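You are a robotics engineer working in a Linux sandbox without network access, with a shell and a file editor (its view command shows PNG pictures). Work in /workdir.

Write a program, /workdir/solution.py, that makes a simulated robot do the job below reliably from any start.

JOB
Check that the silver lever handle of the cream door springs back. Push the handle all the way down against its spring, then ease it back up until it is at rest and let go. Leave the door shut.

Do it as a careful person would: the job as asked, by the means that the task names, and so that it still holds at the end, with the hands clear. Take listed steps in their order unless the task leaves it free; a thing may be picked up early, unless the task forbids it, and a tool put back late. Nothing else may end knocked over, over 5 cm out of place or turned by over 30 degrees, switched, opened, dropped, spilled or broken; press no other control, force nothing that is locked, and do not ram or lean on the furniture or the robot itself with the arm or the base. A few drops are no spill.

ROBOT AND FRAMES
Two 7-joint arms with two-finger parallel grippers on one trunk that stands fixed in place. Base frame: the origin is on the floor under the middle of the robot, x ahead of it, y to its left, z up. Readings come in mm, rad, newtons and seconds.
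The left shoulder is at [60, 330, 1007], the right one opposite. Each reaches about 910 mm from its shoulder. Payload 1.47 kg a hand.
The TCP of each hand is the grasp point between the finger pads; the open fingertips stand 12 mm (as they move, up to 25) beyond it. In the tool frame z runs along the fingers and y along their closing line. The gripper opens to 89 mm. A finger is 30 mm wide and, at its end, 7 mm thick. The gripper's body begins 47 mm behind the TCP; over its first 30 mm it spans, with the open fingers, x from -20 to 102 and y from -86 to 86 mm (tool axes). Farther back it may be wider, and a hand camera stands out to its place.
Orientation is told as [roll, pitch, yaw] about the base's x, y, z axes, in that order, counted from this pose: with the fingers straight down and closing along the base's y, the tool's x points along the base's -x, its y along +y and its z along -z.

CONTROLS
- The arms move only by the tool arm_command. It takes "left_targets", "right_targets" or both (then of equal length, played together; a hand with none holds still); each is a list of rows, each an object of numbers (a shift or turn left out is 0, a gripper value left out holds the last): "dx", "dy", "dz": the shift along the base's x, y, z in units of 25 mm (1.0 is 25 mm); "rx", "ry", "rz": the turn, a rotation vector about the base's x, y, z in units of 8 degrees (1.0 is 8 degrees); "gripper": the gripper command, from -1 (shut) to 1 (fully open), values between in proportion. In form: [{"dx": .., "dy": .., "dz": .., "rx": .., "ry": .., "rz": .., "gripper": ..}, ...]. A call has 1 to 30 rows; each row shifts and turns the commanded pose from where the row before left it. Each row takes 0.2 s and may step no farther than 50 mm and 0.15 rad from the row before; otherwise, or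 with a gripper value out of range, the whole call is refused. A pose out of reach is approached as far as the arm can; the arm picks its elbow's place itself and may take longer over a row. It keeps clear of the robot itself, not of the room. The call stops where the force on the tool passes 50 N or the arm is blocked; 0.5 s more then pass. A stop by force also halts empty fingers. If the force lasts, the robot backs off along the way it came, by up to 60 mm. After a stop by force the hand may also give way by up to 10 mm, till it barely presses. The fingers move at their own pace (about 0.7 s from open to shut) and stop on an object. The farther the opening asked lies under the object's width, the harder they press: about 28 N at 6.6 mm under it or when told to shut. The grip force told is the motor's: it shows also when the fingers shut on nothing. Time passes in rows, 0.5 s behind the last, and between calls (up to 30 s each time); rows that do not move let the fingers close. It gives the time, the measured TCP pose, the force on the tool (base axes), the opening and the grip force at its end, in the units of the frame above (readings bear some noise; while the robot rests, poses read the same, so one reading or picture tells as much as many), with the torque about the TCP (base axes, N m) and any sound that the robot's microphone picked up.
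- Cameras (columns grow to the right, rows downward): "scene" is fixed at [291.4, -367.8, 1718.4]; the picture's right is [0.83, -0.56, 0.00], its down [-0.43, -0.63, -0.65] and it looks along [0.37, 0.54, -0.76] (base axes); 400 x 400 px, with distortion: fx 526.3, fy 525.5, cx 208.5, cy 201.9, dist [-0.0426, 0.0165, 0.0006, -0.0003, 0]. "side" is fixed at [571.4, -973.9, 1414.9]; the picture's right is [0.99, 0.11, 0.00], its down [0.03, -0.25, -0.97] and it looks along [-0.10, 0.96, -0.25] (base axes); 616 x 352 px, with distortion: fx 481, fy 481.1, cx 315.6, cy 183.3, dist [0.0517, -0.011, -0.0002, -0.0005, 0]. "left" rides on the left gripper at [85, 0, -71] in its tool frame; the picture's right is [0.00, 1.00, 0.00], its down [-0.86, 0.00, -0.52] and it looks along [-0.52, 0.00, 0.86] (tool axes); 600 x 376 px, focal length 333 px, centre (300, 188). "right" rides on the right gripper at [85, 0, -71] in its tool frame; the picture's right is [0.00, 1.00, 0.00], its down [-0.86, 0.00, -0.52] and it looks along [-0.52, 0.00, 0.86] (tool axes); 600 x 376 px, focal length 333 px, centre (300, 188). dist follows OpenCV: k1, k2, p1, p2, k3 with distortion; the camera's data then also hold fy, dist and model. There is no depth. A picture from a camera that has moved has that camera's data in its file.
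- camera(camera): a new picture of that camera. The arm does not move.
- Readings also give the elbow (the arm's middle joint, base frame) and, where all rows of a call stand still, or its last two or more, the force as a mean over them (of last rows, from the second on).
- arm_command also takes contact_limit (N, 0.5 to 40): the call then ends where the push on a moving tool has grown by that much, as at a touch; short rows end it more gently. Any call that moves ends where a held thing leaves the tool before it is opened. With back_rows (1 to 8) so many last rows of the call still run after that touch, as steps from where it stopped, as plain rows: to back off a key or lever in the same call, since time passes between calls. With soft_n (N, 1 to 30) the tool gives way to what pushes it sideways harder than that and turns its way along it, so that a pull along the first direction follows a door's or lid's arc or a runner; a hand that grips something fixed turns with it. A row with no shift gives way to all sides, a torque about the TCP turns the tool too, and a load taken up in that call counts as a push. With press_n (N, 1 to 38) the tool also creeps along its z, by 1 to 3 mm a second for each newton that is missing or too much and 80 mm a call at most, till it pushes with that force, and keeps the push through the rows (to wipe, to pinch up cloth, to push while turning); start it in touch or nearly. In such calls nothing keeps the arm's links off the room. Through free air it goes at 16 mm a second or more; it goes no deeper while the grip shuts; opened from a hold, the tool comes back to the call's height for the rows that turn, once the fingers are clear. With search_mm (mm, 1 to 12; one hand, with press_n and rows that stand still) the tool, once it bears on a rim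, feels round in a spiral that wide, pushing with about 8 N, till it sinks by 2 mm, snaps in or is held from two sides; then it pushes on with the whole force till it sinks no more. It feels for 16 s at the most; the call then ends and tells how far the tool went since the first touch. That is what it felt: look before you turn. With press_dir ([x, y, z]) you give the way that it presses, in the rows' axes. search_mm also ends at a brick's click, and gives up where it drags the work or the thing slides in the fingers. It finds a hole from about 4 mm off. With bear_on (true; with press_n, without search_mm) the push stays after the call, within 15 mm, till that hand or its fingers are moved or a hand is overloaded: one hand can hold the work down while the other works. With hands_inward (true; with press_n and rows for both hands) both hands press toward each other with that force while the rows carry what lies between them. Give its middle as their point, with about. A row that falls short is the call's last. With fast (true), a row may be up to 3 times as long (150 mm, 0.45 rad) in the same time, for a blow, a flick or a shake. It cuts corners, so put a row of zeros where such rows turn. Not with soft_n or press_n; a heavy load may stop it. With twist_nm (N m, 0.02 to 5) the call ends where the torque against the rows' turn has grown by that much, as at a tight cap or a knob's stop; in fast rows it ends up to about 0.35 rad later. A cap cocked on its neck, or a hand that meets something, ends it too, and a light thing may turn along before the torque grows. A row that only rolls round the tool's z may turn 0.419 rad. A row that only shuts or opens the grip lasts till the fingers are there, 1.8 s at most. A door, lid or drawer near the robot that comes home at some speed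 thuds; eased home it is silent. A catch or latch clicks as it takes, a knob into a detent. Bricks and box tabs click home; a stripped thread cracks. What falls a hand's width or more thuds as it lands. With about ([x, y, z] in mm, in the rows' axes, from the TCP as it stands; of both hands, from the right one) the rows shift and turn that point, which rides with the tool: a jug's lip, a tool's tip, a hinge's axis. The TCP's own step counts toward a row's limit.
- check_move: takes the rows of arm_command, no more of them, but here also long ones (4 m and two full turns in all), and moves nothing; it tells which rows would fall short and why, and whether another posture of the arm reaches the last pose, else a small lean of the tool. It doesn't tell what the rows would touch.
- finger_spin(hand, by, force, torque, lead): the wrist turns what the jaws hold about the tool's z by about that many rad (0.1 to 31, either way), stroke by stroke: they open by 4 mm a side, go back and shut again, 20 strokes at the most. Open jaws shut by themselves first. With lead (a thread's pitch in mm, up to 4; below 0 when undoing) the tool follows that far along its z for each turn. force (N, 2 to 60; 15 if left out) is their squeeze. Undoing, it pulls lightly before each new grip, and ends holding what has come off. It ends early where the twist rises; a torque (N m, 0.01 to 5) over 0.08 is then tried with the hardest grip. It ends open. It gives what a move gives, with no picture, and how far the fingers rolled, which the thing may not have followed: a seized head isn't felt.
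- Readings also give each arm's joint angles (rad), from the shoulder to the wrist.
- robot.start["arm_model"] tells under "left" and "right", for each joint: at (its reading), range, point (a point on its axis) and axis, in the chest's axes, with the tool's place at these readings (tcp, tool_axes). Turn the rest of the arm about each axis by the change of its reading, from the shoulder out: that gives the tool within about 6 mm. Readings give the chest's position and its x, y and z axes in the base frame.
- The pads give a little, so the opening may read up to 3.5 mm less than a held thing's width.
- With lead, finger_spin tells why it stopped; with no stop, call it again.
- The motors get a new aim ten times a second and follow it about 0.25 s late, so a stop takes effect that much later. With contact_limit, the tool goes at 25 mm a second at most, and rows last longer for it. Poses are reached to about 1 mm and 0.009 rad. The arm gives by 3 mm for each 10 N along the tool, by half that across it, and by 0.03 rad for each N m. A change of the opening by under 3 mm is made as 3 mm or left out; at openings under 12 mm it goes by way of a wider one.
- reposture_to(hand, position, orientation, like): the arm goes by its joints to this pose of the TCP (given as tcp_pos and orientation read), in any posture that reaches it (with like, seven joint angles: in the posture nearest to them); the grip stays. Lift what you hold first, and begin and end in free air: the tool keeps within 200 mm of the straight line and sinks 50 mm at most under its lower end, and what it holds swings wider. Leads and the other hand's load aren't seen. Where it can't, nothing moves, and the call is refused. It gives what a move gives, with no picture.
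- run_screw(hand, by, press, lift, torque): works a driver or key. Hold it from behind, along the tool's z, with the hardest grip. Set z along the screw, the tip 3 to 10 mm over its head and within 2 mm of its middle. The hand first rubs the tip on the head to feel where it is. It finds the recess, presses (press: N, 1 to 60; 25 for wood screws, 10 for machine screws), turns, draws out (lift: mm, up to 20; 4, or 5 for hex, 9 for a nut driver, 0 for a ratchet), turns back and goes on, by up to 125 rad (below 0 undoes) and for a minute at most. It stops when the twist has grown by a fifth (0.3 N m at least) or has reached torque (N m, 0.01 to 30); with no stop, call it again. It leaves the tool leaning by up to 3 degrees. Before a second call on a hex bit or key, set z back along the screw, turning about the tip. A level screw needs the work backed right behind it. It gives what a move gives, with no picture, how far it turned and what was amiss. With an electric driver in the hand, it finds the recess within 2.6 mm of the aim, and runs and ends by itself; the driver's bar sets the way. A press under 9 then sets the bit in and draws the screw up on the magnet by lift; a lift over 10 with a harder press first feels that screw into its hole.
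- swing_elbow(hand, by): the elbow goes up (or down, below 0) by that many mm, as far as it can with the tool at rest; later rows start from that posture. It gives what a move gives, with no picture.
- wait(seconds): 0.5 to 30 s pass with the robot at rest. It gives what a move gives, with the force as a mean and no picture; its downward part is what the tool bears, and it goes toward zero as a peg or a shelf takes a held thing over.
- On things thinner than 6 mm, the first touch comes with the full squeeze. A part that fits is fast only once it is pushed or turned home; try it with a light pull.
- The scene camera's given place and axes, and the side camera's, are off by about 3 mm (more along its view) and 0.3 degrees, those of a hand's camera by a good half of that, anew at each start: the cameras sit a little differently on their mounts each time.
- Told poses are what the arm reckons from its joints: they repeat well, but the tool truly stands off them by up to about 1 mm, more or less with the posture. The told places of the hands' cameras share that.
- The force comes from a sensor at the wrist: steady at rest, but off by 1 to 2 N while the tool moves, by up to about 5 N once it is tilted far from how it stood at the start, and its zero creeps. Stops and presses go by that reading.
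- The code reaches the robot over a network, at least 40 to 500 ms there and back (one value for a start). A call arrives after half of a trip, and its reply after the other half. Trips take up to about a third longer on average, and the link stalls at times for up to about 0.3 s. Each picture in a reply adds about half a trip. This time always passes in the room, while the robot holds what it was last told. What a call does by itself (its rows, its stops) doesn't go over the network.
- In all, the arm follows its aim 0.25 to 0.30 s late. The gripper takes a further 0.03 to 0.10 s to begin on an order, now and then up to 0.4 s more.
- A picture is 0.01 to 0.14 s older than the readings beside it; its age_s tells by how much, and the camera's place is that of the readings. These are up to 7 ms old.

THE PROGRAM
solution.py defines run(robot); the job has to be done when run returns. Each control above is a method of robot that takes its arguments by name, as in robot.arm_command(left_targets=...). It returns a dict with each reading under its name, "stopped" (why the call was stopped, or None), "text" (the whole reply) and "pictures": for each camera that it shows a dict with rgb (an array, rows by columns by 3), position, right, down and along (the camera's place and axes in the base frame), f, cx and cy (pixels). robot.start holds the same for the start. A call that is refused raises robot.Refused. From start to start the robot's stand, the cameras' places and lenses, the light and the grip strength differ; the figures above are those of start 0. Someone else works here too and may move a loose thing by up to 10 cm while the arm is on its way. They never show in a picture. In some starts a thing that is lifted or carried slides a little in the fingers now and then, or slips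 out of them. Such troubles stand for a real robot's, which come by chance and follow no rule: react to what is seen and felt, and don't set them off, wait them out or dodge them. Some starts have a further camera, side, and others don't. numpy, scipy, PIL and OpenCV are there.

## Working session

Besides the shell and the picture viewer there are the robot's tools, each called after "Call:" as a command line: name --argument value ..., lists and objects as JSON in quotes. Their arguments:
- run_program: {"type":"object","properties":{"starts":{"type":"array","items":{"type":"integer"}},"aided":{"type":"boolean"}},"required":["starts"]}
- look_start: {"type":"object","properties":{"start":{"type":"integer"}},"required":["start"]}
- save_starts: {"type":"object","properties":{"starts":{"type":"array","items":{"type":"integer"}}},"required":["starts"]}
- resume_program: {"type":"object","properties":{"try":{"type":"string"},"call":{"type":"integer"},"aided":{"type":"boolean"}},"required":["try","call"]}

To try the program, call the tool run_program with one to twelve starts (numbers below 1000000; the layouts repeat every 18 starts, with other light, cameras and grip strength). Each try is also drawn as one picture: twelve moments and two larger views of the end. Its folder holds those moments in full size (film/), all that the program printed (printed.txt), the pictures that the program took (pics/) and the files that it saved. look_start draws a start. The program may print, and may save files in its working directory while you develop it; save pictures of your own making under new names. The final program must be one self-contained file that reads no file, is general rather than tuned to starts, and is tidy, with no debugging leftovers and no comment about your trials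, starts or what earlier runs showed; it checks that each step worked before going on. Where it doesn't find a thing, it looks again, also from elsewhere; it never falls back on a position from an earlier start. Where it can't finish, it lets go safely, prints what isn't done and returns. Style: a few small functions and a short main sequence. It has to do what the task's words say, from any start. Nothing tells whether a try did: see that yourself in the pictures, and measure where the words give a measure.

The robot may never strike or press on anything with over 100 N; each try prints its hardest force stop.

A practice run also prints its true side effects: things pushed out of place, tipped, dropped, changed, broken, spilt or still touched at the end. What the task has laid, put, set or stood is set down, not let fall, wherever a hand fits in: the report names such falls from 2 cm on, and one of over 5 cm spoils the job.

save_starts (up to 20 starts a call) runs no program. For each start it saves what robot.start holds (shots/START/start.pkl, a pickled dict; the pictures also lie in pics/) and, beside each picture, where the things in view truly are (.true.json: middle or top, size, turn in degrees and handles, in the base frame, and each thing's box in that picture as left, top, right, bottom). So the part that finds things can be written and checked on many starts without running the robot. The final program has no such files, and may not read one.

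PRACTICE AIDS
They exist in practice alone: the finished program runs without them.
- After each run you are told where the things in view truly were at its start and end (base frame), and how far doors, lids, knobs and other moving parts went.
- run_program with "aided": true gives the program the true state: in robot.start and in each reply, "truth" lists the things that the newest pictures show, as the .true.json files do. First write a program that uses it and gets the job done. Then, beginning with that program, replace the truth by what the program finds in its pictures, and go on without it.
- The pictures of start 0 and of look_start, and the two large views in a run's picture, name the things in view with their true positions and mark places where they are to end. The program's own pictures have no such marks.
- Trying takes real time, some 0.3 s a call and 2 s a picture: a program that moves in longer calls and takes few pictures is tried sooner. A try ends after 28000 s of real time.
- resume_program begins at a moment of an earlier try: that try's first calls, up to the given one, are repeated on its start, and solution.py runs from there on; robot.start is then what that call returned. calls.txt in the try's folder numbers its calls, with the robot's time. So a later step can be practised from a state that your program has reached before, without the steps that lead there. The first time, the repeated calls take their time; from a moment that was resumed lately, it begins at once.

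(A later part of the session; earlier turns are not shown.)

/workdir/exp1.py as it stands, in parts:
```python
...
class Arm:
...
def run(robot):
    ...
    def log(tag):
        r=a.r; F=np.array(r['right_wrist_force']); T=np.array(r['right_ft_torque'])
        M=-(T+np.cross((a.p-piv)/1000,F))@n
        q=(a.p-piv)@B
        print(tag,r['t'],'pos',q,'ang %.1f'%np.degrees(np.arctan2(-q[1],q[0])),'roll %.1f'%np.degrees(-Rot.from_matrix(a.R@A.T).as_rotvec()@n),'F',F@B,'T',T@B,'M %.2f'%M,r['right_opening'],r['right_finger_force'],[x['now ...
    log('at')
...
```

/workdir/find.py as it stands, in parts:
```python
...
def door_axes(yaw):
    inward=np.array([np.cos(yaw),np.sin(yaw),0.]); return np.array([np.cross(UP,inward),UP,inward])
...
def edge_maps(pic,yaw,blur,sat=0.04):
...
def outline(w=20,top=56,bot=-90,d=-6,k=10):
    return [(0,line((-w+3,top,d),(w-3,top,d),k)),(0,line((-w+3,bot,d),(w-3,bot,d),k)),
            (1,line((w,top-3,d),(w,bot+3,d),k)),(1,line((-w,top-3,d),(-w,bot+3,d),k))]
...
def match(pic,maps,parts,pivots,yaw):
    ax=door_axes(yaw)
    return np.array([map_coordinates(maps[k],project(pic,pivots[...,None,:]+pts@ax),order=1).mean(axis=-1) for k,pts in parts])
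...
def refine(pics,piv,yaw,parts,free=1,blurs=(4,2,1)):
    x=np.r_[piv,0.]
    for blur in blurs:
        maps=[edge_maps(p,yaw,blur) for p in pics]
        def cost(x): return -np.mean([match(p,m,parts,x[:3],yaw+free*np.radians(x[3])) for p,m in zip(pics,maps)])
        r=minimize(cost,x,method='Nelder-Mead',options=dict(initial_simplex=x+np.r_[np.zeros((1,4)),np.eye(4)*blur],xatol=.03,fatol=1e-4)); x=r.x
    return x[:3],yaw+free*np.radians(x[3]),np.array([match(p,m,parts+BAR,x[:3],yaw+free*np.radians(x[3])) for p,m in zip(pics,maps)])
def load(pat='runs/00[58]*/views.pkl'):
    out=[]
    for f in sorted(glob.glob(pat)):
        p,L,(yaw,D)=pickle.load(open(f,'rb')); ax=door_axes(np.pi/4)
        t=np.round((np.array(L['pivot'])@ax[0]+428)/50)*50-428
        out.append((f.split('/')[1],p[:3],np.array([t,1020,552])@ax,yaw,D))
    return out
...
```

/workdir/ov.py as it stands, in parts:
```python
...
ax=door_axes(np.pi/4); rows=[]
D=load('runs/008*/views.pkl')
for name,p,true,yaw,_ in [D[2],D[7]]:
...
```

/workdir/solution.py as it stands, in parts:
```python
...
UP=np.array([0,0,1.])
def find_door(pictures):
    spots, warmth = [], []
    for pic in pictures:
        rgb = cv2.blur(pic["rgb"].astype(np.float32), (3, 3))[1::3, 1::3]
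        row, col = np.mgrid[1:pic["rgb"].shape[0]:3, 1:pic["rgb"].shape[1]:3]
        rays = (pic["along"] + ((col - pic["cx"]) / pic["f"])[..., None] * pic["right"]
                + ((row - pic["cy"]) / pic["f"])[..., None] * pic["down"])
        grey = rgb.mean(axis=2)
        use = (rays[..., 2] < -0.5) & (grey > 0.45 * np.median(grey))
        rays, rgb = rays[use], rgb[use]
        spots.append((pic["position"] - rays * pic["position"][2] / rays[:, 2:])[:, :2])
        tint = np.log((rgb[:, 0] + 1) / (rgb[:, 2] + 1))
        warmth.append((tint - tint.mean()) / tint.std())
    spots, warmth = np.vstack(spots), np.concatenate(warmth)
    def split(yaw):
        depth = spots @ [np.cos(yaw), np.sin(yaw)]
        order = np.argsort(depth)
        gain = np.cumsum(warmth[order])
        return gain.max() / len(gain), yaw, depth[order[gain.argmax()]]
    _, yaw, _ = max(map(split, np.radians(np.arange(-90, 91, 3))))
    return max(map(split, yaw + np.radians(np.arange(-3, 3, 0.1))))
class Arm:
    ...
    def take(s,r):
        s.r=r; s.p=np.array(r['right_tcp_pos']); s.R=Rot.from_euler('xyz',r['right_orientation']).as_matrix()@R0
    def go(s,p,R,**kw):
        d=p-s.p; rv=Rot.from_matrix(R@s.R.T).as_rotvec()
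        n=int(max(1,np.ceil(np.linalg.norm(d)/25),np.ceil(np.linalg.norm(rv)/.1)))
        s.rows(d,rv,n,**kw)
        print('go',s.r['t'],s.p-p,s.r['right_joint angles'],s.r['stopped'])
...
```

View /workdir/m.png

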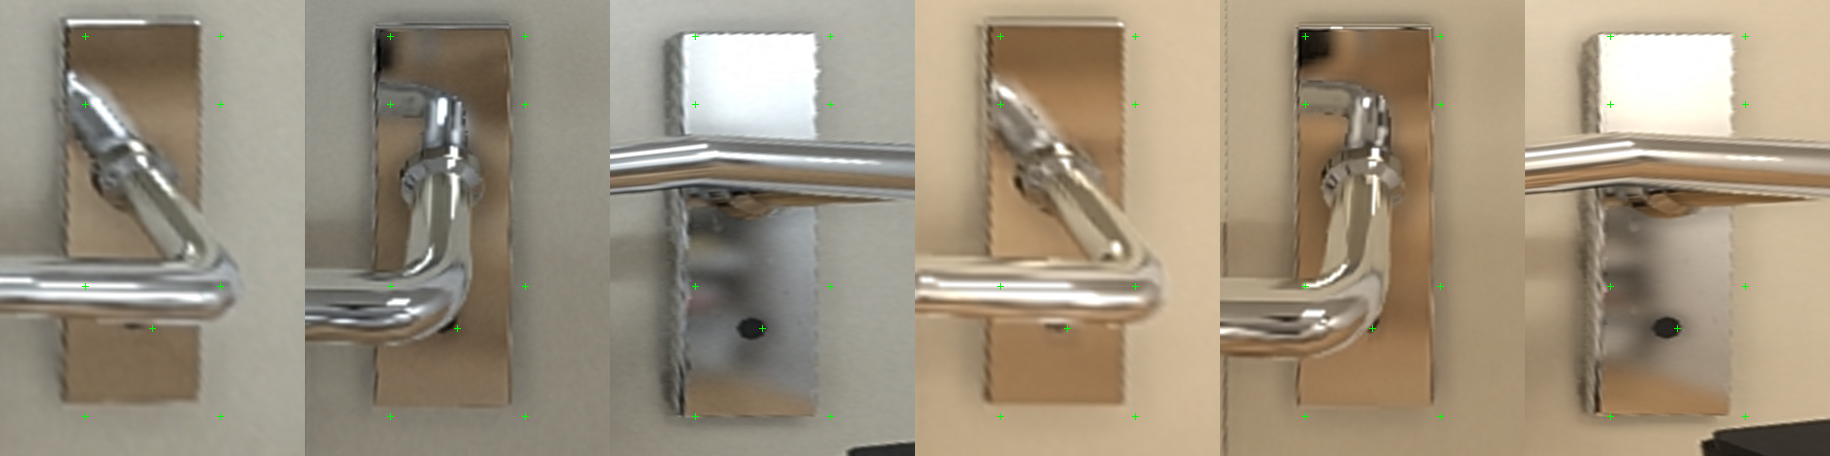

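```bash
cd /workdir; cat > pv.py <<'E'
from find import *
np.set_printoptions(precision=1,suppress=True,linewidth=200,floatmode='fixed',sign=' '); ax=door_axes(np.pi/4)
allr=[]
for name,p,true,yaw,D in load('runs/008*/views.pkl'):
    r=[]
    for v in p:
        maps=edge_maps(v,np.pi/4,0.8)
        o=np.arange(-9,9,.1); e=[]
        for k,pts in outline(k=40):
            d=ax[1] if k==0 else ax[0]
            s=match(v,maps,[(k,pts)],true+o[:,None]*d,np.pi/4)[0]; e.append(o[s.argmax()])
        r.append(e)
    v=p[1]; R=None
    print(name.ljust(12),round(true@ax[0]),*np.array(r)); allr.append(r)
print(np.median(allr,0))
E
python pv.py
```

```text
008_start0   -428 [ 2.4  2.9  1.5 -1.3] [ 3.1  4.7 -0.3 -0.9] [-0.5 -4.0  0.9  3.3]
008_start1   -528 [ 1.8  1.3  4.5  2.8] [ 0.7 -0.0  1.2  0.4] [-0.8 -4.0 -0.9  0.4]
008_start10  -528 [ 4.5  5.2  8.8  5.5] [ 3.0  3.0  4.7  4.9] [ 0.9 -4.0  5.1  4.1]
008_start11  -478 [ 0.2 -0.3  2.4 -1.0] [-0.5 -0.4 -0.9 -1.4] [ 0.7 -2.8  1.7  0.8]
008_start2   -478 [ 1.4  2.2  2.5 -0.0] [ 1.4  2.7 -1.1 -0.2] [-0.5 -2.8  7.8  3.3]
008_start21  -428 [-0.3  0.2  3.4  2.1] [ 0.4  0.6 -0.3 -0.7] [-0.0 -4.2  4.7 -0.9]
008_start25  -528 [ 1.7  2.9  4.2  2.5] [ 0.4  0.6  0.9  0.2] [ 0.3 -2.7  3.2  3.3]
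008_start30  -528 [ 3.7  3.8  5.2  3.2] [ 2.8  3.7  2.6  2.0] [ 0.7 -4.0  4.8  4.0]
008_start5   -478 [ 2.4  2.3  1.0 -0.5] [ 1.6  0.6 -0.6 -0.1] [ 0.5  1.7  3.8  3.2]
008_start6   -428 [ 0.2  1.0  2.0  0.8] [ 0.4  1.3  0.8  1.5] [ 0.8 -1.6  3.2  2.8]
008_start7   -528 [ 1.1  1.9  3.7  1.9] [ 1.1  2.9 -0.7 -0.7] [-0.1  2.5  3.4  3.7]
008_start9   -428 [ 1.0  1.0  2.3 -0.7] [ 0.1 -1.4  0.9  0.9] [-0.0 -5.8  3.0  2.2]
[[ 1.5  2.0  2.9  1.3]
 [ 0.9  0.9  0.2  0.0]
 [ 0.1 -3.4  3.3  3.2]]
```

```bash
cd /workdir; python - <<'E'
import pickle
print({(c,p['f'],p['cx'],p['cy'],p['rgb'].shape,'dist' in p) for s in range(36) for c,p in pickle.load(open(f'shots/{s}/start.pkl','rb'))['pictures'].items() if c in('left','right')})
E
cat > main.py <<'E'
"""Check that a door's lever handle springs back.

The right hand finds the door and its handle with its own camera, grips the bar,
turns it about the spindle down to its stop, eases it back up to rest and lets go.

Lengths are in mm and the lever's angles in degrees, downward. The door's axes are
the rows of a matrix: along the bar, up, and into the door. The pivot is the point
where the spindle meets the door's face.
"""
import cv2
import numpy as np
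from scipy.ndimage import map_coordinates
from scipy.optimize import minimize
from scipy.spatial.transform import Rotation

UP = np.array([0.0, 0.0, 1.0])
FINGERS_DOWN = Rotation.from_euler("y", np.pi)  # the tool at orientation [0, 0, 0]
ELBOW_UP = [0.3, -0.3, 0.0, 2.6, -0.8, -0.7, 0.6]  # a level hand with room to roll both ways

# The handle's shape, from the pivot in the door's axes: the outline of the backplate,
# the two halves of the kinked bar, and the place and slope where the bar is gripped.
PLATE = np.array([[(-17, 56, -6), (17, 56, -6)], [(-17, -90, -6), (17, -90, -6)],
                  [(-20, 53, -6), (-20, -87, -6)], [(20, 53, -6), (20, -87, -6)]], float)
BAR = np.array([[(25, 1, -58), (57, 3, -58)], [(57, 3, -58), (110, -4, -58)]], float)
GRIP_POINT = np.array([85.0, 0.0, -54.0])
GRIP_SLOPE = 8.0
BAR_WIDTH = (10.0, 22.0)

VIEW_DISTANCE = 165.0  # from the door, for close pictures and before the grip
KEEP_SHUT = 1.5  # the hand stays this far in, so that the unlatched door rests in its frame
MIN_TRAVEL, MAX_TRAVEL = 15.0, 65.0
SWEEP, CREEP = 1.0, 0.08  # degrees a row
CREEP_ZONE = 4.0  # the last degrees before rest are crept


class NotDone(Exception):
    """A step did not work."""


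# ---------------------------------------------------------------- seeing

def floor_edge(pictures):
    """Where the warm-coloured floor ends: (clarity, the door's axes, its distance)."""
    spots, warmth = [], []
    for pic in pictures:
        rgb = cv2.blur(pic["rgb"].astype(np.float32), (3, 3))[::3, ::3]
        row, col = 3 * np.indices(rgb.shape[:2])[..., None]
        rays = pic["f"] * pic["along"] + (col - pic["cx"]) * pic["right"] + (row - pic["cy"]) * pic["down"]
        grey = rgb.mean(axis=2)
        use = (rays[..., 2] < -0.5 * pic["f"]) & (grey > 0.45 * np.median(grey))
        spots.append(pic["position"] - rays[use] * pic["position"][2] / rays[use][:, 2:])
        tint = np.log((rgb[use][:, 0] + 1) / (rgb[use][:, 2] + 1))
        warmth.append((tint - tint.mean()) / (tint.std() + 1e-6))
    spots, warmth = np.vstack(spots), np.concatenate(warmth)

    def split(yaw):
        depth = spots[:, :2] @ [np.cos(yaw), np.sin(yaw)]
        order = np.argsort(depth)
        gain = np.cumsum(warmth[order]) / len(order)
        return gain.max(), yaw, depth[order[gain.argmax()]]

    rough = max(map(split, np.radians(np.arange(-90, 91, 3))))[1]
    clarity, yaw, distance = max(map(split, rough + np.radians(np.arange(-3, 3, 0.1))))
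    inward = np.array([np.cos(yaw), np.sin(yaw), 0.0])
    return clarity, np.array([np.cross(UP, inward), UP, inward]), distance


def edge_maps(pic, axes, blur):
    """The strength, 0 to 1, of the picture's level edges and of its upright ones."""
    image = cv2.GaussianBlur(np.log(pic["rgb"].astype(np.float32) + 30), (0, 0), blur)
    grad_y, grad_x = np.gradient(image * blur, axis=(0, 1))
    row, col = np.indices(image.shape[:2])[..., None]
    maps = []
    for way in axes[:2]:
        x = pic["f"] * (way @ pic["right"]) - (col - pic["cx"]) * (way @ pic["along"])
        y = pic["f"] * (way @ pic["down"]) - (row - pic["cy"]) * (way @ pic["along"])
        across = np.linalg.norm(grad_x * y - grad_y * x, axis=2)
        lengthwise = np.linalg.norm(grad_x * x + grad_y * y, axis=2)
        strength = np.maximum(across - lengthwise, 0) / (np.hypot(x, y)[..., 0] + 1e-6)
        maps.append(strength / (strength + 0.04))
    return maps


def match(pic, maps, axes, lines, pivots, samples=24):
    """How well the handle's lines lie on edges, 0 to 1, for each of the pivots."""
    scores = []
    for start, end in lines:
        rays = pivots[..., None, :] + np.linspace(start, end, samples) @ axes - pic["position"]
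        scale = pic["f"] / (rays @ pic["along"])
        pixels = [pic["cy"] + scale * (rays @ pic["down"]), pic["cx"] + scale * (rays @ pic["right"])]
        edges = maps[int(start[0] == end[0])]
        scores.append(map_coordinates(edges, pixels, order=1).mean(axis=-1))
    return np.exp(np.log(np.array(scores) + 0.01).mean(axis=0))


def best_pivot(pic, axes, centre, reach, step, blur):
    """The (score, pivot) of the handle's best match on a grid around centre."""
    grid = np.meshgrid(*(np.arange(-r, r + 1, s) for r, s in zip(reach, step)))
    pivots = centre + np.stack(grid, axis=-1).reshape(-1, 3) @ axes
    scores = match(pic, edge_maps(pic, axes, blur), axes, [*PLATE, *BAR], pivots, samples=8)
    return scores.max(), pivots[scores.argmax()]


def fit_handle(pic, axes, guess):
    """The (score, pivot) of the handle in a close picture, fitted by its backplate."""
    score, pivot = best_pivot(pic, axes, guess, (24, 24, 36), (2, 2, 4), blur=2.5)
    for blur in (2.0, 1.0):
        maps = edge_maps(pic, axes, blur)
        simplex = pivot + blur * np.vstack([np.zeros(3), axes])
        pivot = minimize(lambda p: -match(pic, maps, axes, PLATE, p), pivot, method="Nelder-Mead",
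                         options={"initial_simplex": simplex, "xatol": 0.02}).x
    return score, pivot


def bar_angle(pic, axes, pivot):
    """The angle at which a band as wide as the bar covers most edges."""
    maps = edge_maps(pic, axes, 1.5)
    band = pivot + np.linspace(-7, 7, 15)[:, None] * UP
    angles = np.arange(-10, 45, 0.25)
    turned = [BAR[1] @ Rotation.from_euler("z", angle, degrees=True).as_matrix() for angle in angles]
    return angles[np.argmax([match(pic, maps, axes, [line], band).mean() for line in turned])]


# ---------------------------------------------------------------- moving

def facing(axes, roll, dip=0.0):
    """The tool pointing at the door; roll 0 has the camera on top, 90 on the bar's side."""
    level = Rotation.from_matrix(np.column_stack([UP, -axes[0], axes[2]]))
    return Rotation.from_rotvec(np.radians(dip) * axes[0]) * Rotation.from_rotvec(np.radians(-roll) * axes[2]) * level


class Hand:
    """The right hand, with its last readings and the pose that it was last sent to."""

    def __init__(self, robot):
        self.robot = robot
        self.read(robot.start)
        self.aim = self.position, self.turn

    def read(self, reply):
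        self.position = np.array(reply["right_tcp_pos"])
        self.turn = Rotation.from_euler("xyz", reply["right_orientation"]) * FINGERS_DOWN
        self.force = np.array(reply["right_wrist_force"])
        self.torque = np.array(reply["right_ft_torque"])
        self.opening = reply["right_opening"]

    def look(self):
        return self.robot.camera(camera="right")["pictures"]["right"]

    def set_gripper(self, value):
        self.read(self.robot.arm_command(right_targets=[{"gripper": value}, {}, {}]))

    def reposture(self, position, turn):
        orientation = (turn * FINGERS_DOWN.inv()).as_euler("xyz")
        self.read(self.robot.reposture_to(hand="right", position=position.tolist(),
                                          orientation=orientation.tolist(), like=ELBOW_UP))
        self.aim = self.position, self.turn

    def follow(self, poses, **limits):
        """Go through the poses, a row each. Tells why it was stopped, or None."""
        for first in range(0, len(poses), 30):
            rows, aim = [], self.aim
            for pose in poses[first:first + 30]:
                step = np.r_[(pose[0] - aim[0]) / 25, (pose[1] * aim[1].inv()).as_rotvec(degrees=True) / 8]
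                rows.append(dict(zip(("dx", "dy", "dz", "rx", "ry", "rz"), step.tolist())))
                aim = pose
            reply = self.robot.arm_command(right_targets=rows, **limits)
            self.read(reply)
            self.aim = (self.position, self.turn) if reply["stopped"] else aim
            if reply["stopped"]:
                return reply["stopped"]
        return None

    def move(self, position, turn, **limits):
        """Go straight through free air. Tells whether the hand arrived."""
        start, start_turn = self.aim
        swing = (turn * start_turn.inv()).as_rotvec()
        rows = int(max(np.linalg.norm(position - start) / 20, np.linalg.norm(swing) / 0.12)) + 1
        stopped = self.follow([(start + part * (position - start), Rotation.from_rotvec(part * swing) * start_turn)
                               for part in np.linspace(0, 1, rows + 1)[1:]], **limits)
        self.aim = self.position, self.turn
        near = np.linalg.norm(self.position - position) < 4 and (turn * self.turn.inv()).magnitude() < 0.05
        return near and not stopped


class Lever:
    """The lever as the hand works it."""

    def __init__(self, hand, axes, pivot):
        self.hand, self.axes, self.pivot = hand, axes, pivot
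        self.axis = -axes[2]
        self.grip_turn = facing(axes, 90 + GRIP_SLOPE)
        self.grip_point = pivot + GRIP_POINT @ axes
        self.before_grip = self.grip_point - (VIEW_DISTANCE + GRIP_POINT[2]) * axes[2]
        self.free_moment = 0.0

    def pose(self, angle):
        swing = Rotation.from_rotvec(np.radians(angle) * self.axis)
        arm = self.grip_point - self.pivot + KEEP_SHUT * self.axes[2]
        return self.pivot + swing.apply(arm), swing * self.grip_turn

    def turn(self, start, end, step, **limits):
        rows = max(1, round(abs(end - start) / step))
        return self.hand.follow([self.pose(a) for a in np.linspace(start, end, rows + 1)[1:]], **limits)

    def angle(self):
        along, up, _ = self.axes @ (self.hand.position - self.pivot)
        return np.degrees(np.arctan2(-up, along))

    def resistance(self):
        """The moment (N m) about the spindle with which the lever pushes the hand up."""
        moment = self.hand.torque + np.cross((self.hand.position - self.pivot) / 1000, self.hand.force)
        return -moment @ self.axis - self.free_moment

    def held(self):
        return BAR_WIDTH[0] < self.hand.opening < BAR_WIDTH[1]


# ---------------------------------------------------------------- steps

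def find_door(hand):
    """The door's axes and distance, seen with the hands pointing down."""
    pictures = [hand.robot.start["pictures"][side] for side in ("left", "right")]
    for shift in ((0, -60, 40), (-40, 60, 0), None):
        clarity, axes, distance = floor_edge(pictures)
        if clarity > 0.3 and 300 < distance < 1000:
            return axes, distance
        if shift:
            hand.move(hand.position + shift, hand.turn, contact_limit=10)
            pictures = [hand.look()]
    raise NotDone("the door was not found")


def find_handle(hand, axes, distance):
    """Face the door and look along it for the handle; gives its rough pivot."""
    post = np.array([hand.position @ axes[0], 1160, distance - 270]) @ axes
    turn = facing(axes, 0, dip=10)
    hand.reposture(post, turn)
    for shift in ((0, 0, 0), (-150, 0, 0), (-150, -120, 40), (100, -120, 40), (-300, 60, 0)):
        if any(shift):
            hand.move(post + shift @ axes, turn)
        centre = np.array([hand.position @ axes[0], 1020, distance]) @ axes
        score, pivot = best_pivot(hand.look(), axes, centre, (440, 240, 15), (4, 4, 15), blur=2.5)
        print(f"handle search: match {score:.2f}")
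        if score > 0.42:
            return pivot
    raise NotDone("the handle was not found")


def view_handle(hand, axes, guess, roll):
    """A close picture of the handle and the pivot that it shows."""
    for shift in ((0, 0, 0), (0, 15, -20), (15, -15, 20)):
        if not hand.move(guess + np.add(shift, (0, 0, -VIEW_DISTANCE)) @ axes, facing(axes, roll)):
            continue
        pic = hand.look()
        score, pivot = fit_handle(pic, axes, guess)
        if score > 0.35:
            return pic, pivot
    raise NotDone("the handle was not seen from close by")


def grip(lever):
    hand = lever.hand
    if not (hand.move(lever.before_grip, lever.grip_turn)
            and hand.move(lever.grip_point, lever.grip_turn, contact_limit=8)):
        raise NotDone("the hand did not get to the bar")
    lever.free_moment += lever.resistance()
    hand.set_gripper(-1)
    if not lever.held():
        raise NotDone(f"the bar is not in the fingers (opening {hand.opening} mm)")
    hand.follow([lever.pose(0)])


def push_down(lever):
    """Turn till something resists, and make sure with a small push that it is the stop."""
    for _ in range(8):
        angle = lever.angle()
        if angle > MAX_TRAVEL - 2:
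            break
        stopped = lever.turn(angle, min(angle + 30, MAX_TRAVEL), SWEEP, twist_nm=0.5, contact_limit=15)
        if not lever.held():
            raise NotDone("the bar left the fingers")
        if stopped:
            angle, before = lever.angle(), lever.resistance()
            lever.turn(angle, angle + 2, SWEEP / 3)
            if lever.resistance() - before > 0.45:
                if lever.angle() < MIN_TRAVEL:
                    raise NotDone("the lever is blocked and was not forced")
                print(f"at the stop: {lever.angle():.1f} degrees down, {lever.resistance():.2f} N m")
                return
    raise NotDone("the lever's stop was not felt")


def ease_up(lever):
    """Bring the lever up, creeping at the end, till its rest takes it off the hand."""
    angle = min(lever.angle(), CREEP_ZONE)
    lever.turn(lever.angle(), angle, SWEEP)
    spring = []
    while angle > -2 * CREEP_ZONE and lever.held():
        if lever.resistance() < -0.2:
            print(f"at rest: {lever.angle():.1f} degrees; the spring gave {np.median(spring or [0]):.2f} N m")
            return True
        spring.append(lever.resistance())
        lever.turn(angle, angle - 0.5, CREEP)
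        angle -= 0.5
    return False


def let_go(lever):
    hand = lever.hand
    hand.set_gripper(1)
    depth = (hand.position - lever.before_grip) @ lever.axes[2]
    hand.move(hand.position - depth * lever.axes[2], hand.turn)


def work_lever(lever):
    """Down, up and let go; whatever goes wrong, the lever is eased up before it is let go."""
    try:
        grip(lever)
        push_down(lever)
    finally:
        at_rest = lever.held() and ease_up(lever)
        let_go(lever)
    if not at_rest:
        raise NotDone("the lever's rest was not felt")


def check_handle(hand):
    axes, distance = find_door(hand)
    rough = find_handle(hand, axes, distance)
    # Views half a turn apart cancel the error in the camera's mounting.
    _, first = view_handle(hand, axes, rough, roll=-90)
    before, second = view_handle(hand, axes, first, roll=90)
    if np.linalg.norm(first - second) > 20:
        raise NotDone("the two views of the handle disagree")
    work_lever(Lever(hand, axes, (first + second) / 2))
    after, last = view_handle(hand, axes, first, roll=90)
    droop = bar_angle(after, axes, second) - bar_angle(before, axes, second)
    gap = (second - last) @ axes[2]
    print(f"after letting go: lever {droop:.1f} degrees from its rest, door {gap:.1f} mm from its place")
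    if abs(droop) > 3 or gap > 8:
        raise NotDone("the lever or the door is not back in its place")


def run(robot):
    try:
        check_handle(Hand(robot))
        print("Done: the handle went down to its stop and is back at rest; the door is shut.")
    except (NotDone, robot.Refused) as trouble:
        print(f"Not done: {trouble}")
E
cat > dev.py <<'E'


import pickle as _pk
_run, _fit, _Lever = run, fit_handle, Lever
_log = []
def fit_handle(pic, axes, guess):
    r = _fit(pic, axes, guess); _log.append((pic, axes, guess, r)); return r
class _Spy:
    def __init__(s, robot): s._r = robot; s.start = robot.start; s.Refused = robot.Refused; s.lines = []; s.maxF = 0
    def __getattr__(s, name):
        def call(**kw):
            r = getattr(s._r, name)(**kw)
            if 'right_tcp_pos' in r:
                ax = np.array([[-.7071, .7071, 0], [0, 0, 1], [.7071, .7071, 0]])
                heard = [l for l in r['text'].split('\n') if 'heard' in l]
                L = getattr(s, 'lever', None)
                if L: L.hand.read(r)
                s.lines.append('%s t%.1f p%s F%s T%s open %.1f ang %s res %s now %s q %s %s %s' % (name, r['t'], (ax @ r['right_tcp_pos']).round(1), (ax @ r['right_wrist_force']).round(1), (ax @ r['right_ft_torque']).round(2), r['right_opening'], L and round(L.angle(), 1), L and round(L.resistance(), 2), [x.get('now') for x in r.get('truth', [])], r['right_joint angles'], r['stopped'], heard))
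                if heard: print('HEARD', r['t'], heard)
                s.maxF = max(s.maxF, np.linalg.norm(r['right_wrist_force']))
            return r
        return call
class Lever(_Lever):
    def __init__(s, hand, axes, pivot):
        super().__init__(hand, axes, pivot); hand.robot.lever = s
        ax = np.array([[-1, 1, 0], [0, 0, 2**.5], [1, 1, 0]]) / 2**.5; p = ax @ pivot
        print('pivot err', (p - [np.round((p[0] + 428) / 50) * 50 - 428, 1020, 552]).round(1), 'scores', [round(float(l[3][0]), 2) for l in _log])
def run(robot):
    spy = _Spy(robot)
    try: _run(spy)
    finally:
        print('maxF %.1f' % spy.maxF)
        _pk.dump(_log, open('fits.pkl', 'wb')); open('trace.txt', 'w').write('\n'.join(spy.lines))
E
cat main.py dev.py > solution.py; python -c "import solution"
```

```text
{('left', 332.6, 300.0, 188.0, (376, 600, 3), False), ('right', 332.6, 300.0, 188.0, (376, 600, 3), False)}
```

Call:
run_program --starts '[10,30,0]' --aided true

```text
start 10: the program crashed; ended at 5 s after 1 calls; force stops 0; side effects: none; picture: runs/009_start10/film.png
truly, at the start (base frame, mm): door lever middle [750.0, 59.0, 1021.0], turned to -0.0 degrees (shut 0.0, open 40.0); door middle [546.0, 263.0, 999.0], turned to 0.0 degrees (shut 0.0, open 100.0)
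truly, at the end (base frame, mm): door lever middle [750.0, 59.0, 1021.0], turned to -0.0 degrees (shut 0.0, open 40.0); door middle [546.0, 263.0, 999.0], turned to 0.0 degrees (shut 0.0, open 100.0)
truly, parts that move: door lever turns from 0 (shut) to 40 (open) degrees: -0 at the start, -0 to -0 on the way, -0 at the end; door turns from 0 (shut) to 100 (open) degrees: 0 at the start, 0 to 0 on the way, 0 at the end
maxF 0.0
Traceback (most recent call last):
  File "solution.py", line 380, in run
    try: _run(spy)
         ~~~~^^^^^
  File "solution.py", line 347, in run
    check_handle(Hand(robot))
    ~~~~~~~~~~~~^^^^^^^^^^^^^
  File "solution.py", line 330, in check_handle
    rough = find_handle(hand, axes, distance)
  File "solution.py", line 238, in find_handle
    hand.reposture(post, turn)
    ~~~~~~~~~~~~~~^^^^^^^^^^^^
  File "solution.py", line 155, in reposture
    self.read(self.robot.reposture_to(hand="right", position=position.tolist(),
              ~~~~~~~~~~~~~~~~~~~~~~~^^^^^^^^^^^^^^^^^^^^^^^^^^^^^^^^^^^^^^^^^^
  File "solution.py", line 367, in call
    if L: L.hand.read(r)
          ^^^^^^
AttributeError: 'function' object has no attribute 'hand'

start 30: the program crashed; ended at 4 s after 1 calls; force stops 0; side effects: none; picture: runs/009_start30/film.png
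truly, at the start (base frame, mm): door lever middle [750.0, 59.0, 1021.0], turned to -0.0 degrees (shut 0.0, open 40.0); door middle [546.0, 263.0, 999.0], turned to 0.0 degrees (shut 0.0, open 100.0)
truly, at the end (base frame, mm): door lever middle [750.0, 59.0, 1021.0], turned to -0.0 degrees (shut 0.0, open 40.0); door middle [546.0, 263.0, 999.0], turned to 0.0 degrees (shut 0.0, open 100.0)
truly, parts that move: door lever turns from 0 (shut) to 40 (open) degrees: -0 at the start, -0 to -0 on the way, -0 at the end; door turns from 0 (shut) to 100 (open) degrees: 0 at the start, 0 to 0 on the way, 0 at the end
maxF 0.0
Traceback (most recent call last):
  File "solution.py", line 380, in run
    try: _run(spy)
         ~~~~^^^^^
  File "solution.py", line 347, in run
    check_handle(Hand(robot))
    ~~~~~~~~~~~~^^^^^^^^^^^^^
  File "solution.py", line 330, in check_handle
    rough = find_handle(hand, axes, distance)
  File "solution.py", line 238, in find_handle
    hand.reposture(post, turn)
    ~~~~~~~~~~~~~~^^^^^^^^^^^^
  File "solution.py", line 155, in reposture
    self.read(self.robot.reposture_to(hand="right", position=position.tolist(),
              ~~~~~~~~~~~~~~~~~~~~~~~^^^^^^^^^^^^^^^^^^^^^^^^^^^^^^^^^^^^^^^^^^
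  File "solution.py", line 367, in call
    if L: L.hand.read(r)
          ^^^^^^
AttributeError: 'function' object has no attribute 'hand'

start 0: the program crashed; ended at 5 s after 1 calls; force stops 0; side effects: none; picture: runs/009_start0/film.png
truly, at the start (base frame, mm): door lever middle [679.0, 130.0, 1021.0], turned to -0.0 degrees (shut 0.0, open 40.0); door middle [475.0, 334.0, 999.0], turned to 0.0 degrees (shut 0.0, open 100.0)
truly, at the end (base frame, mm): door lever middle [679.0, 130.0, 1021.0], turned to -0.0 degrees (shut 0.0, open 40.0); door middle [475.0, 334.0, 999.0], turned to 0.0 degrees (shut 0.0, open 100.0)
truly, parts that move: door lever turns from 0 (shut) to 40 (open) degrees: -0 at the start, -0 to -0 on the way, -0 at the end; door turns from 0 (shut) to 100 (open) degrees: 0 at the start, 0 to 0 on the way, 0 at the end
maxF 0.0
Traceback (most recent call last):
  File "solution.py", line 380, in run
    try: _run(spy)
         ~~~~^^^^^
  File "solution.py", line 347, in run
    check_handle(Hand(robot))
    ~~~~~~~~~~~~^^^^^^^^^^^^^
  File "solution.py", line 330, in check_handle
    rough = find_handle(hand, axes, distance)
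  File "solution.py", line 238, in find_handle
    hand.reposture(post, turn)
    ~~~~~~~~~~~~~~^^^^^^^^^^^^
  File "solution.py", line 155, in reposture
    self.read(self.robot.reposture_to(hand="right", position=position.tolist(),
              ~~~~~~~~~~~~~~~~~~~~~~~^^^^^^^^^^^^^^^^^^^^^^^^^^^^^^^^^^^^^^^^^^
  File "solution.py", line 367, in call
    if L: L.hand.read(r)
          ^^^^^^
AttributeError: 'function' object has no attribute 'hand'
```

```bash
cd /workdir; sed -i "s/s.lines = \[\]; s.maxF = 0/s.lines = []; s.maxF = 0; s.lever = None/" dev.py
python - <<'E'
s=open('main.py').read()
s=s.replace("""roll=-90)
""","""roll=-90)
    hand.move(hand.position, facing(axes, 0))
""")
open('main.py','w').write(s)
E
cat main.py dev.py > solution.py
```

```text
(no output)
```

Call:
run_program --starts '[10,30,0]' --aided true

```text
start 10: the program ran to its end; ended at 76 s after 34 calls; force stops 0; side effects: none; picture: runs/010_start10/film.png
truly, at the start (base frame, mm): door lever middle [750.0, 59.0, 1021.0], turned to -0.0 degrees (shut 0.0, open 40.0); door middle [546.0, 263.0, 999.0], turned to 0.0 degrees (shut 0.0, open 100.0)
truly, at the end (base frame, mm): door lever middle [750.0, 59.0, 1021.0], turned to -0.0 degrees (shut 0.0, open 40.0); door middle [546.0, 263.0, 999.0], turned to 0.0 degrees (shut 0.0, open 100.0)
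truly, parts that move: door lever turns from 0 (shut) to 40 (open) degrees: -0 at the start, -0 to 40 on the way, -0 at the end; door turns from 0 (shut) to 100 (open) degrees: 0 at the start, 0 to 0 on the way, 0 at the end
handle search: match 0.57
pivot err [ 3.4  3.8 -1.3] scores [0.66, 0.63]
at the stop: 42.2 degrees down, 1.42 N m
at rest: 1.6 degrees; the spring gave 0.35 N m
after letting go: lever 0.8 degrees from its rest, door -0.1 mm from its place
Done: the handle went down to its stop and is back at rest; the door is shut.
maxF 6.4

start 30: the program ran to its end; ended at 73 s after 31 calls; force stops 0; side effects: none; picture: runs/010_start30/film.png
truly, at the start (base frame, mm): door lever middle [750.0, 59.0, 1021.0], turned to -0.0 degrees (shut 0.0, open 40.0); door middle [546.0, 263.0, 999.0], turned to 0.0 degrees (shut 0.0, open 100.0)
truly, at the end (base frame, mm): door lever middle [750.0, 59.0, 1021.0], turned to -0.0 degrees (shut 0.0, open 40.0); door middle [546.0, 263.0, 999.0], turned to 0.0 degrees (shut 0.0, open 100.0)
truly, parts that move: door lever turns from 0 (shut) to 40 (open) degrees: -0 at the start, -0 to 40 on the way, -0 at the end; door turns from 0 (shut) to 100 (open) degrees: 0 at the start, 0 to 0 on the way, 0 at the end
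handle search: match 0.57
pivot err [ 0.6  1.1 -4.7] scores [0.68, 0.59]
at the stop: 40.6 degrees down, 1.08 N m
HEARD 61.5 ['heard: thud']
at rest: 0.3 degrees; the spring gave 0.08 N m
after letting go: lever 0.2 degrees from its rest, door -0.4 mm from its place
Done: the handle went down to its stop and is back at rest; the door is shut.
maxF 6.4

start 0: the program ran to its end; ended at 92 s after 33 calls; force stops 0; side effects: none; picture: runs/010_start0/film.png
truly, at the start (base frame, mm): door lever middle [679.0, 130.0, 1021.0], turned to -0.0 degrees (shut 0.0, open 40.0); door middle [475.0, 334.0, 999.0], turned to 0.0 degrees (shut 0.0, open 100.0)
truly, at the end (base frame, mm): door lever middle [679.0, 130.0, 1021.0], turned to -0.0 degrees (shut 0.0, open 40.0); door middle [475.0, 334.0, 999.0], turned to 0.0 degrees (shut 0.0, open 100.0)
truly, parts that move: door lever turns from 0 (shut) to 40 (open) degrees: -0 at the start, -0 to 40 on the way, -0 at the end; door turns from 0 (shut) to 100 (open) degrees: 0 at the start, 0 to 0 on the way, 0 at the end
handle search: match 0.62
pivot err [0.1 1.  1.9] scores [0.74, 0.61]
at the stop: 41.0 degrees down, 1.27 N m
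at rest: 0.9 degrees; the spring gave 0.10 N m
after letting go: lever 0.0 degrees from its rest, door 0.1 mm from its place
Done: the handle went down to its stop and is back at rest; the door is shut.
maxF 7.0
```

```bash
cd /workdir; cut -c1-235 runs/010_start10/trace.txt
```

```text
reposture_to t4.8 p[-383.  1160.3  275.4] F[-0.   0.   0.1] T[ 0.03 -0.04  0.01] open 88.8 ang None res None now [-0.0, 0.0] q [0.302, -0.363, -0.12, 2.611, -0.972, -0.702, 0.675] None []
arm_command t8.6 p[-516.5 1024.5  380. ] F[-0.2  0.  -0.6] T[ 0.02 -0.02  0.02] open 88.8 ang None res None now [-0.0, 0.0] q [0.164, 0.562, -0.063, 2.138, -0.709, -1.251, 1.881] None []
arm_command t12.3 p[-516.7 1023.8  380. ] F[ 0.2 -1.   0.2] T[-0.08 -0.07  0.02] open 88.8 ang None res None now [-0.0, 0.0] q [0.45, 0.606, -0.398, 2.117, -0.654, -1.346, 0.45] None []
arm_command t15.7 p[-524.3 1026.8  385. ] F[ 0.  -0.3 -0.1] T[-0.01 -0.05  0.02] open 88.8 ang None res None now [-0.0, 0.0] q [0.754, 0.761, -0.812, 2.044, -0.576, -1.454, -0.859] None []
arm_command t17.6 p[-437.6 1024.4  386.5] F[ 0.1 -0.3 -0.1] T[-0.02 -0.07  0.02] open 88.8 ang -0.4 res -0.0 now [-0.0, 0.0] q [1.03, 0.674, -0.852, 2.264, -0.415, -1.426, -1.112] None []
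arm_command t22.6 p[-438.4 1022.7  498.1] F[-0.2 -0.3 -0.4] T[-0.01 -0.02  0.02] open 88.8 ang 0.7 res -0.0 now [-0.0, 0.0] q [0.93, 0.853, -0.733, 1.836, -0.347, -1.189, -1.019] None []
arm_command t24.6 p[-438.5 1021.1  497.7] F[-1.2 -2.6 -0.6] T[ 0.06  0.12 -0.1 ] open 15.5 ang 1.8 res -0.32 now [-0.0, 0.0] q [0.93, 0.855, -0.73, 1.836, -0.344, -1.192, -1.021] None []
arm_command t25.3 p[-438.4 1021.1  497.9] F[ 0.2 -4.5 -2.3] T[ 0.01  0.03 -0.2 ] open 15.5 ang 1.8 res -0.58 now [-0.0, -0.0] q [0.929, 0.857, -0.73, 1.834, -0.344, -1.194, -1.021] None []
arm_command t26.3 p[-438.5 1021.1  498.1] F[-0.3 -0.3 -0.1] T[ 0.11 -0.11  0.13] open 15.5 ang 1.8 res 0.1 now [-0.0, 0.0] q [0.927, 0.855, -0.73, 1.834, -0.349, -1.19, -1.023] stopped in row 3 (right hand): the torque grew by the amou
arm_command t28.1 p[-438.8 1017.3  498.2] F[ 1.2 -0.5 -2.9] T[-0.09 -0.23  0.54] open 15.5 ang 4.3 res 0.52 now [2.4, -0.0] q [0.934, 0.869, -0.742, 1.831, -0.346, -1.197, -1.058] None []
arm_command t34.9 p[-452.4  973.7  498.4] F[ 2.3 -2.1 -1.8] T[-0.05  0.09  0.78] open 15.5 ang 35.0 res 0.76 now [32.5, -0.0] q [0.972, 1.077, -0.871, 1.761, -0.241, -1.29, -1.461] None []
arm_command t38.8 p[-460.2  966.1  498.6] F[ 0.5  0.2 -0.8] T[-0.01 -0.03  0.69] open 19.1 ang 42.1 res 0.74 now [40.0, 0.0] q [0.97, 1.162, -0.935, 1.709, -0.208, -1.33, -1.625] stopped in row 17 (right hand): the force on the tool ch
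arm_command t40.6 p[-460.6  966.4  498.8] F[ 4.3  3.  -3.6] T[-0.06  0.06  0.98] open 17.2 ang 42.2 res 1.42 now [40.0, -0.0] q [0.974, 1.138, -0.92, 1.726, -0.218, -1.307, -1.587] None []
arm_command t47.2 p[-442.6 1003.7  498.9] F[-3.5 -0.4 -0.1] T[-0.08  0.08  0.42] open 15.5 ang 13.9 res 0.32 now [12.0, 0.0] q [0.939, 0.92, -0.763, 1.815, -0.318, -1.22, -1.206] None []
arm_command t49.4 p[-441.2 1015.4  498.6] F[-4.2 -0.5  0.3] T[-0.18  0.14  0.47] open 15.5 ang 5.8 res 0.4 now [4.1, 0.0] q [0.92, 0.869, -0.723, 1.827, -0.342, -1.194, -1.103] None []
arm_command t51.1 p[-441.1 1016.   498.6] F[-4.  -0.5  0.3] T[-0.08 -0.08  0.44] open 15.5 ang 5.3 res 0.37 now [3.6, 0.0] q [0.918, 0.866, -0.719, 1.829, -0.342, -1.192, -1.096] None []
arm_command t52.9 p[-441.  1016.5  498.6] F[-4.1 -0.4  0. ] T[-0.11  0.06  0.44] open 15.5 ang 5.0 res 0.38 now [3.3, 0.0] q [0.918, 0.86, -0.719, 1.831, -0.346, -1.187, -1.091] None []
arm_command t54.7 p[-441.  1017.3  498.7] F[-2.2 -0.1 -2.2] T[-0.03 -0.05  0.48] open 15.5 ang 4.5 res 0.46 now [2.8, -0.0] q [0.916, 0.862, -0.714, 1.829, -0.339, -1.192, -1.087] None []
arm_command t56.5 p[-440.9 1017.6  498.8] F[-3.3 -0.3  0.2] T[-0.1  -0.21  0.42] open 15.5 ang 4.2 res 0.38 now [2.5, 0.0] q [0.913, 0.857, -0.714, 1.829, -0.351, -1.185, -1.08] None []
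arm_command t58.3 p[-440.9 1018.6  498.6] F[-3.9 -0.1 -0.1] T[-0.12  0.05  0.36] open 15.5 ang 3.6 res 0.34 now [2.0, 0.0] q [0.913, 0.855, -0.71, 1.831, -0.347, -1.185, -1.075] None []
arm_command t60.1 p[-440.9 1019.3  498.9] F[-2.3 -0.5 -2.4] T[-0.1   0.12  0.41] open 15.5 ang 3.1 res 0.36 now [1.4, -0.0] q [0.911, 0.852, -0.707, 1.831, -0.351, -1.182, -1.066] None []
arm_command t61.8 p[-440.7 1019.8  498.7] F[-3.4 -0.3 -0.6] T[-0.01 -0.08  0.23] open 15.5 ang 2.7 res 0.2 now [1.0, 0.0] q [0.909, 0.848, -0.705, 1.833, -0.351, -1.18, -1.059] None []
arm_command t63.7 p[-441.  1020.6  498.9] F[-3.  -0.5 -0.3] T[-0.01 -0.29  0.25] open 15.5 ang 2.2 res 0.2 now [0.5, 0.0] q [0.908, 0.845, -0.703, 1.833, -0.354, -1.178, -1.052] None []
arm_command t65.5 p[-440.9 1021.3  498.6] F[-3.1 -0.4 -2. ] T[-0.06 -0.11  0.23] open 15.5 ang 1.7 res 0.2 now [0.0, -0.0] q [0.906, 0.841, -0.7, 1.833, -0.356, -1.176, -1.045] None []
arm_command t67.3 p[-440.9 1021.4  498.6] F[-3.5 -0.3 -0.8] T[-0.06  0.    0.08] open 15.5 ang 1.6 res 0.06 now [-0.0, 0.0] q [0.906, 0.841, -0.7, 1.833, -0.356, -1.176, -1.045] None []
arm_command t69.0 p[-440.9 1021.4  498.5] F[-2.9 -0.4 -0.8] T[-0.02  0.01  0.02] open 15.5 ang 1.6 res -0.01 now [-0.0, 0.0] q [0.902, 0.841, -0.696, 1.831, -0.358, -1.18, -1.042] None []
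arm_command t70.8 p[-440.9 1021.4  498.6] F[-4.  -0.4 -0.1] T[-0.06  0.05 -0.31] open 15.5 ang 1.6 res -0.35 now [-0.0, 0.0] q [0.904, 0.838, -0.696, 1.834, -0.363, -1.173, -1.038] None []
arm_command t72.6 p[-439.5 1024.2  499.4] F[-0.1 -0.6 -0.1] T[-0.05 -0.02  0.02] open 88.8 ang -0.3 res -0.02 now [-0.0, 0.0] q [0.901, 0.834, -0.693, 1.831, -0.361, -1.175, -1.03] None []
arm_command t74.4 p[-437.6 1021.9  386.6] F[-0.1 -0.2  0.2] T[ 0.01 -0.02  0.02] open 88.8 ang 1.3 res 0.01 now [-0.0, 0.0] q [0.997, 0.661, -0.813, 2.262, -0.428, -1.422, -1.147] None []
arm_command t76.0 p[-524.4 1025.2  386.4] F[-0.1 -0.6  0.3] T[-0.04 -0.03  0.01] open 88.8 ang -142.0 res 0.02 now [-0.0, 0.0] q [0.728, 0.745, -0.771, 2.046, -0.583, -1.438, -0.883] None []
```

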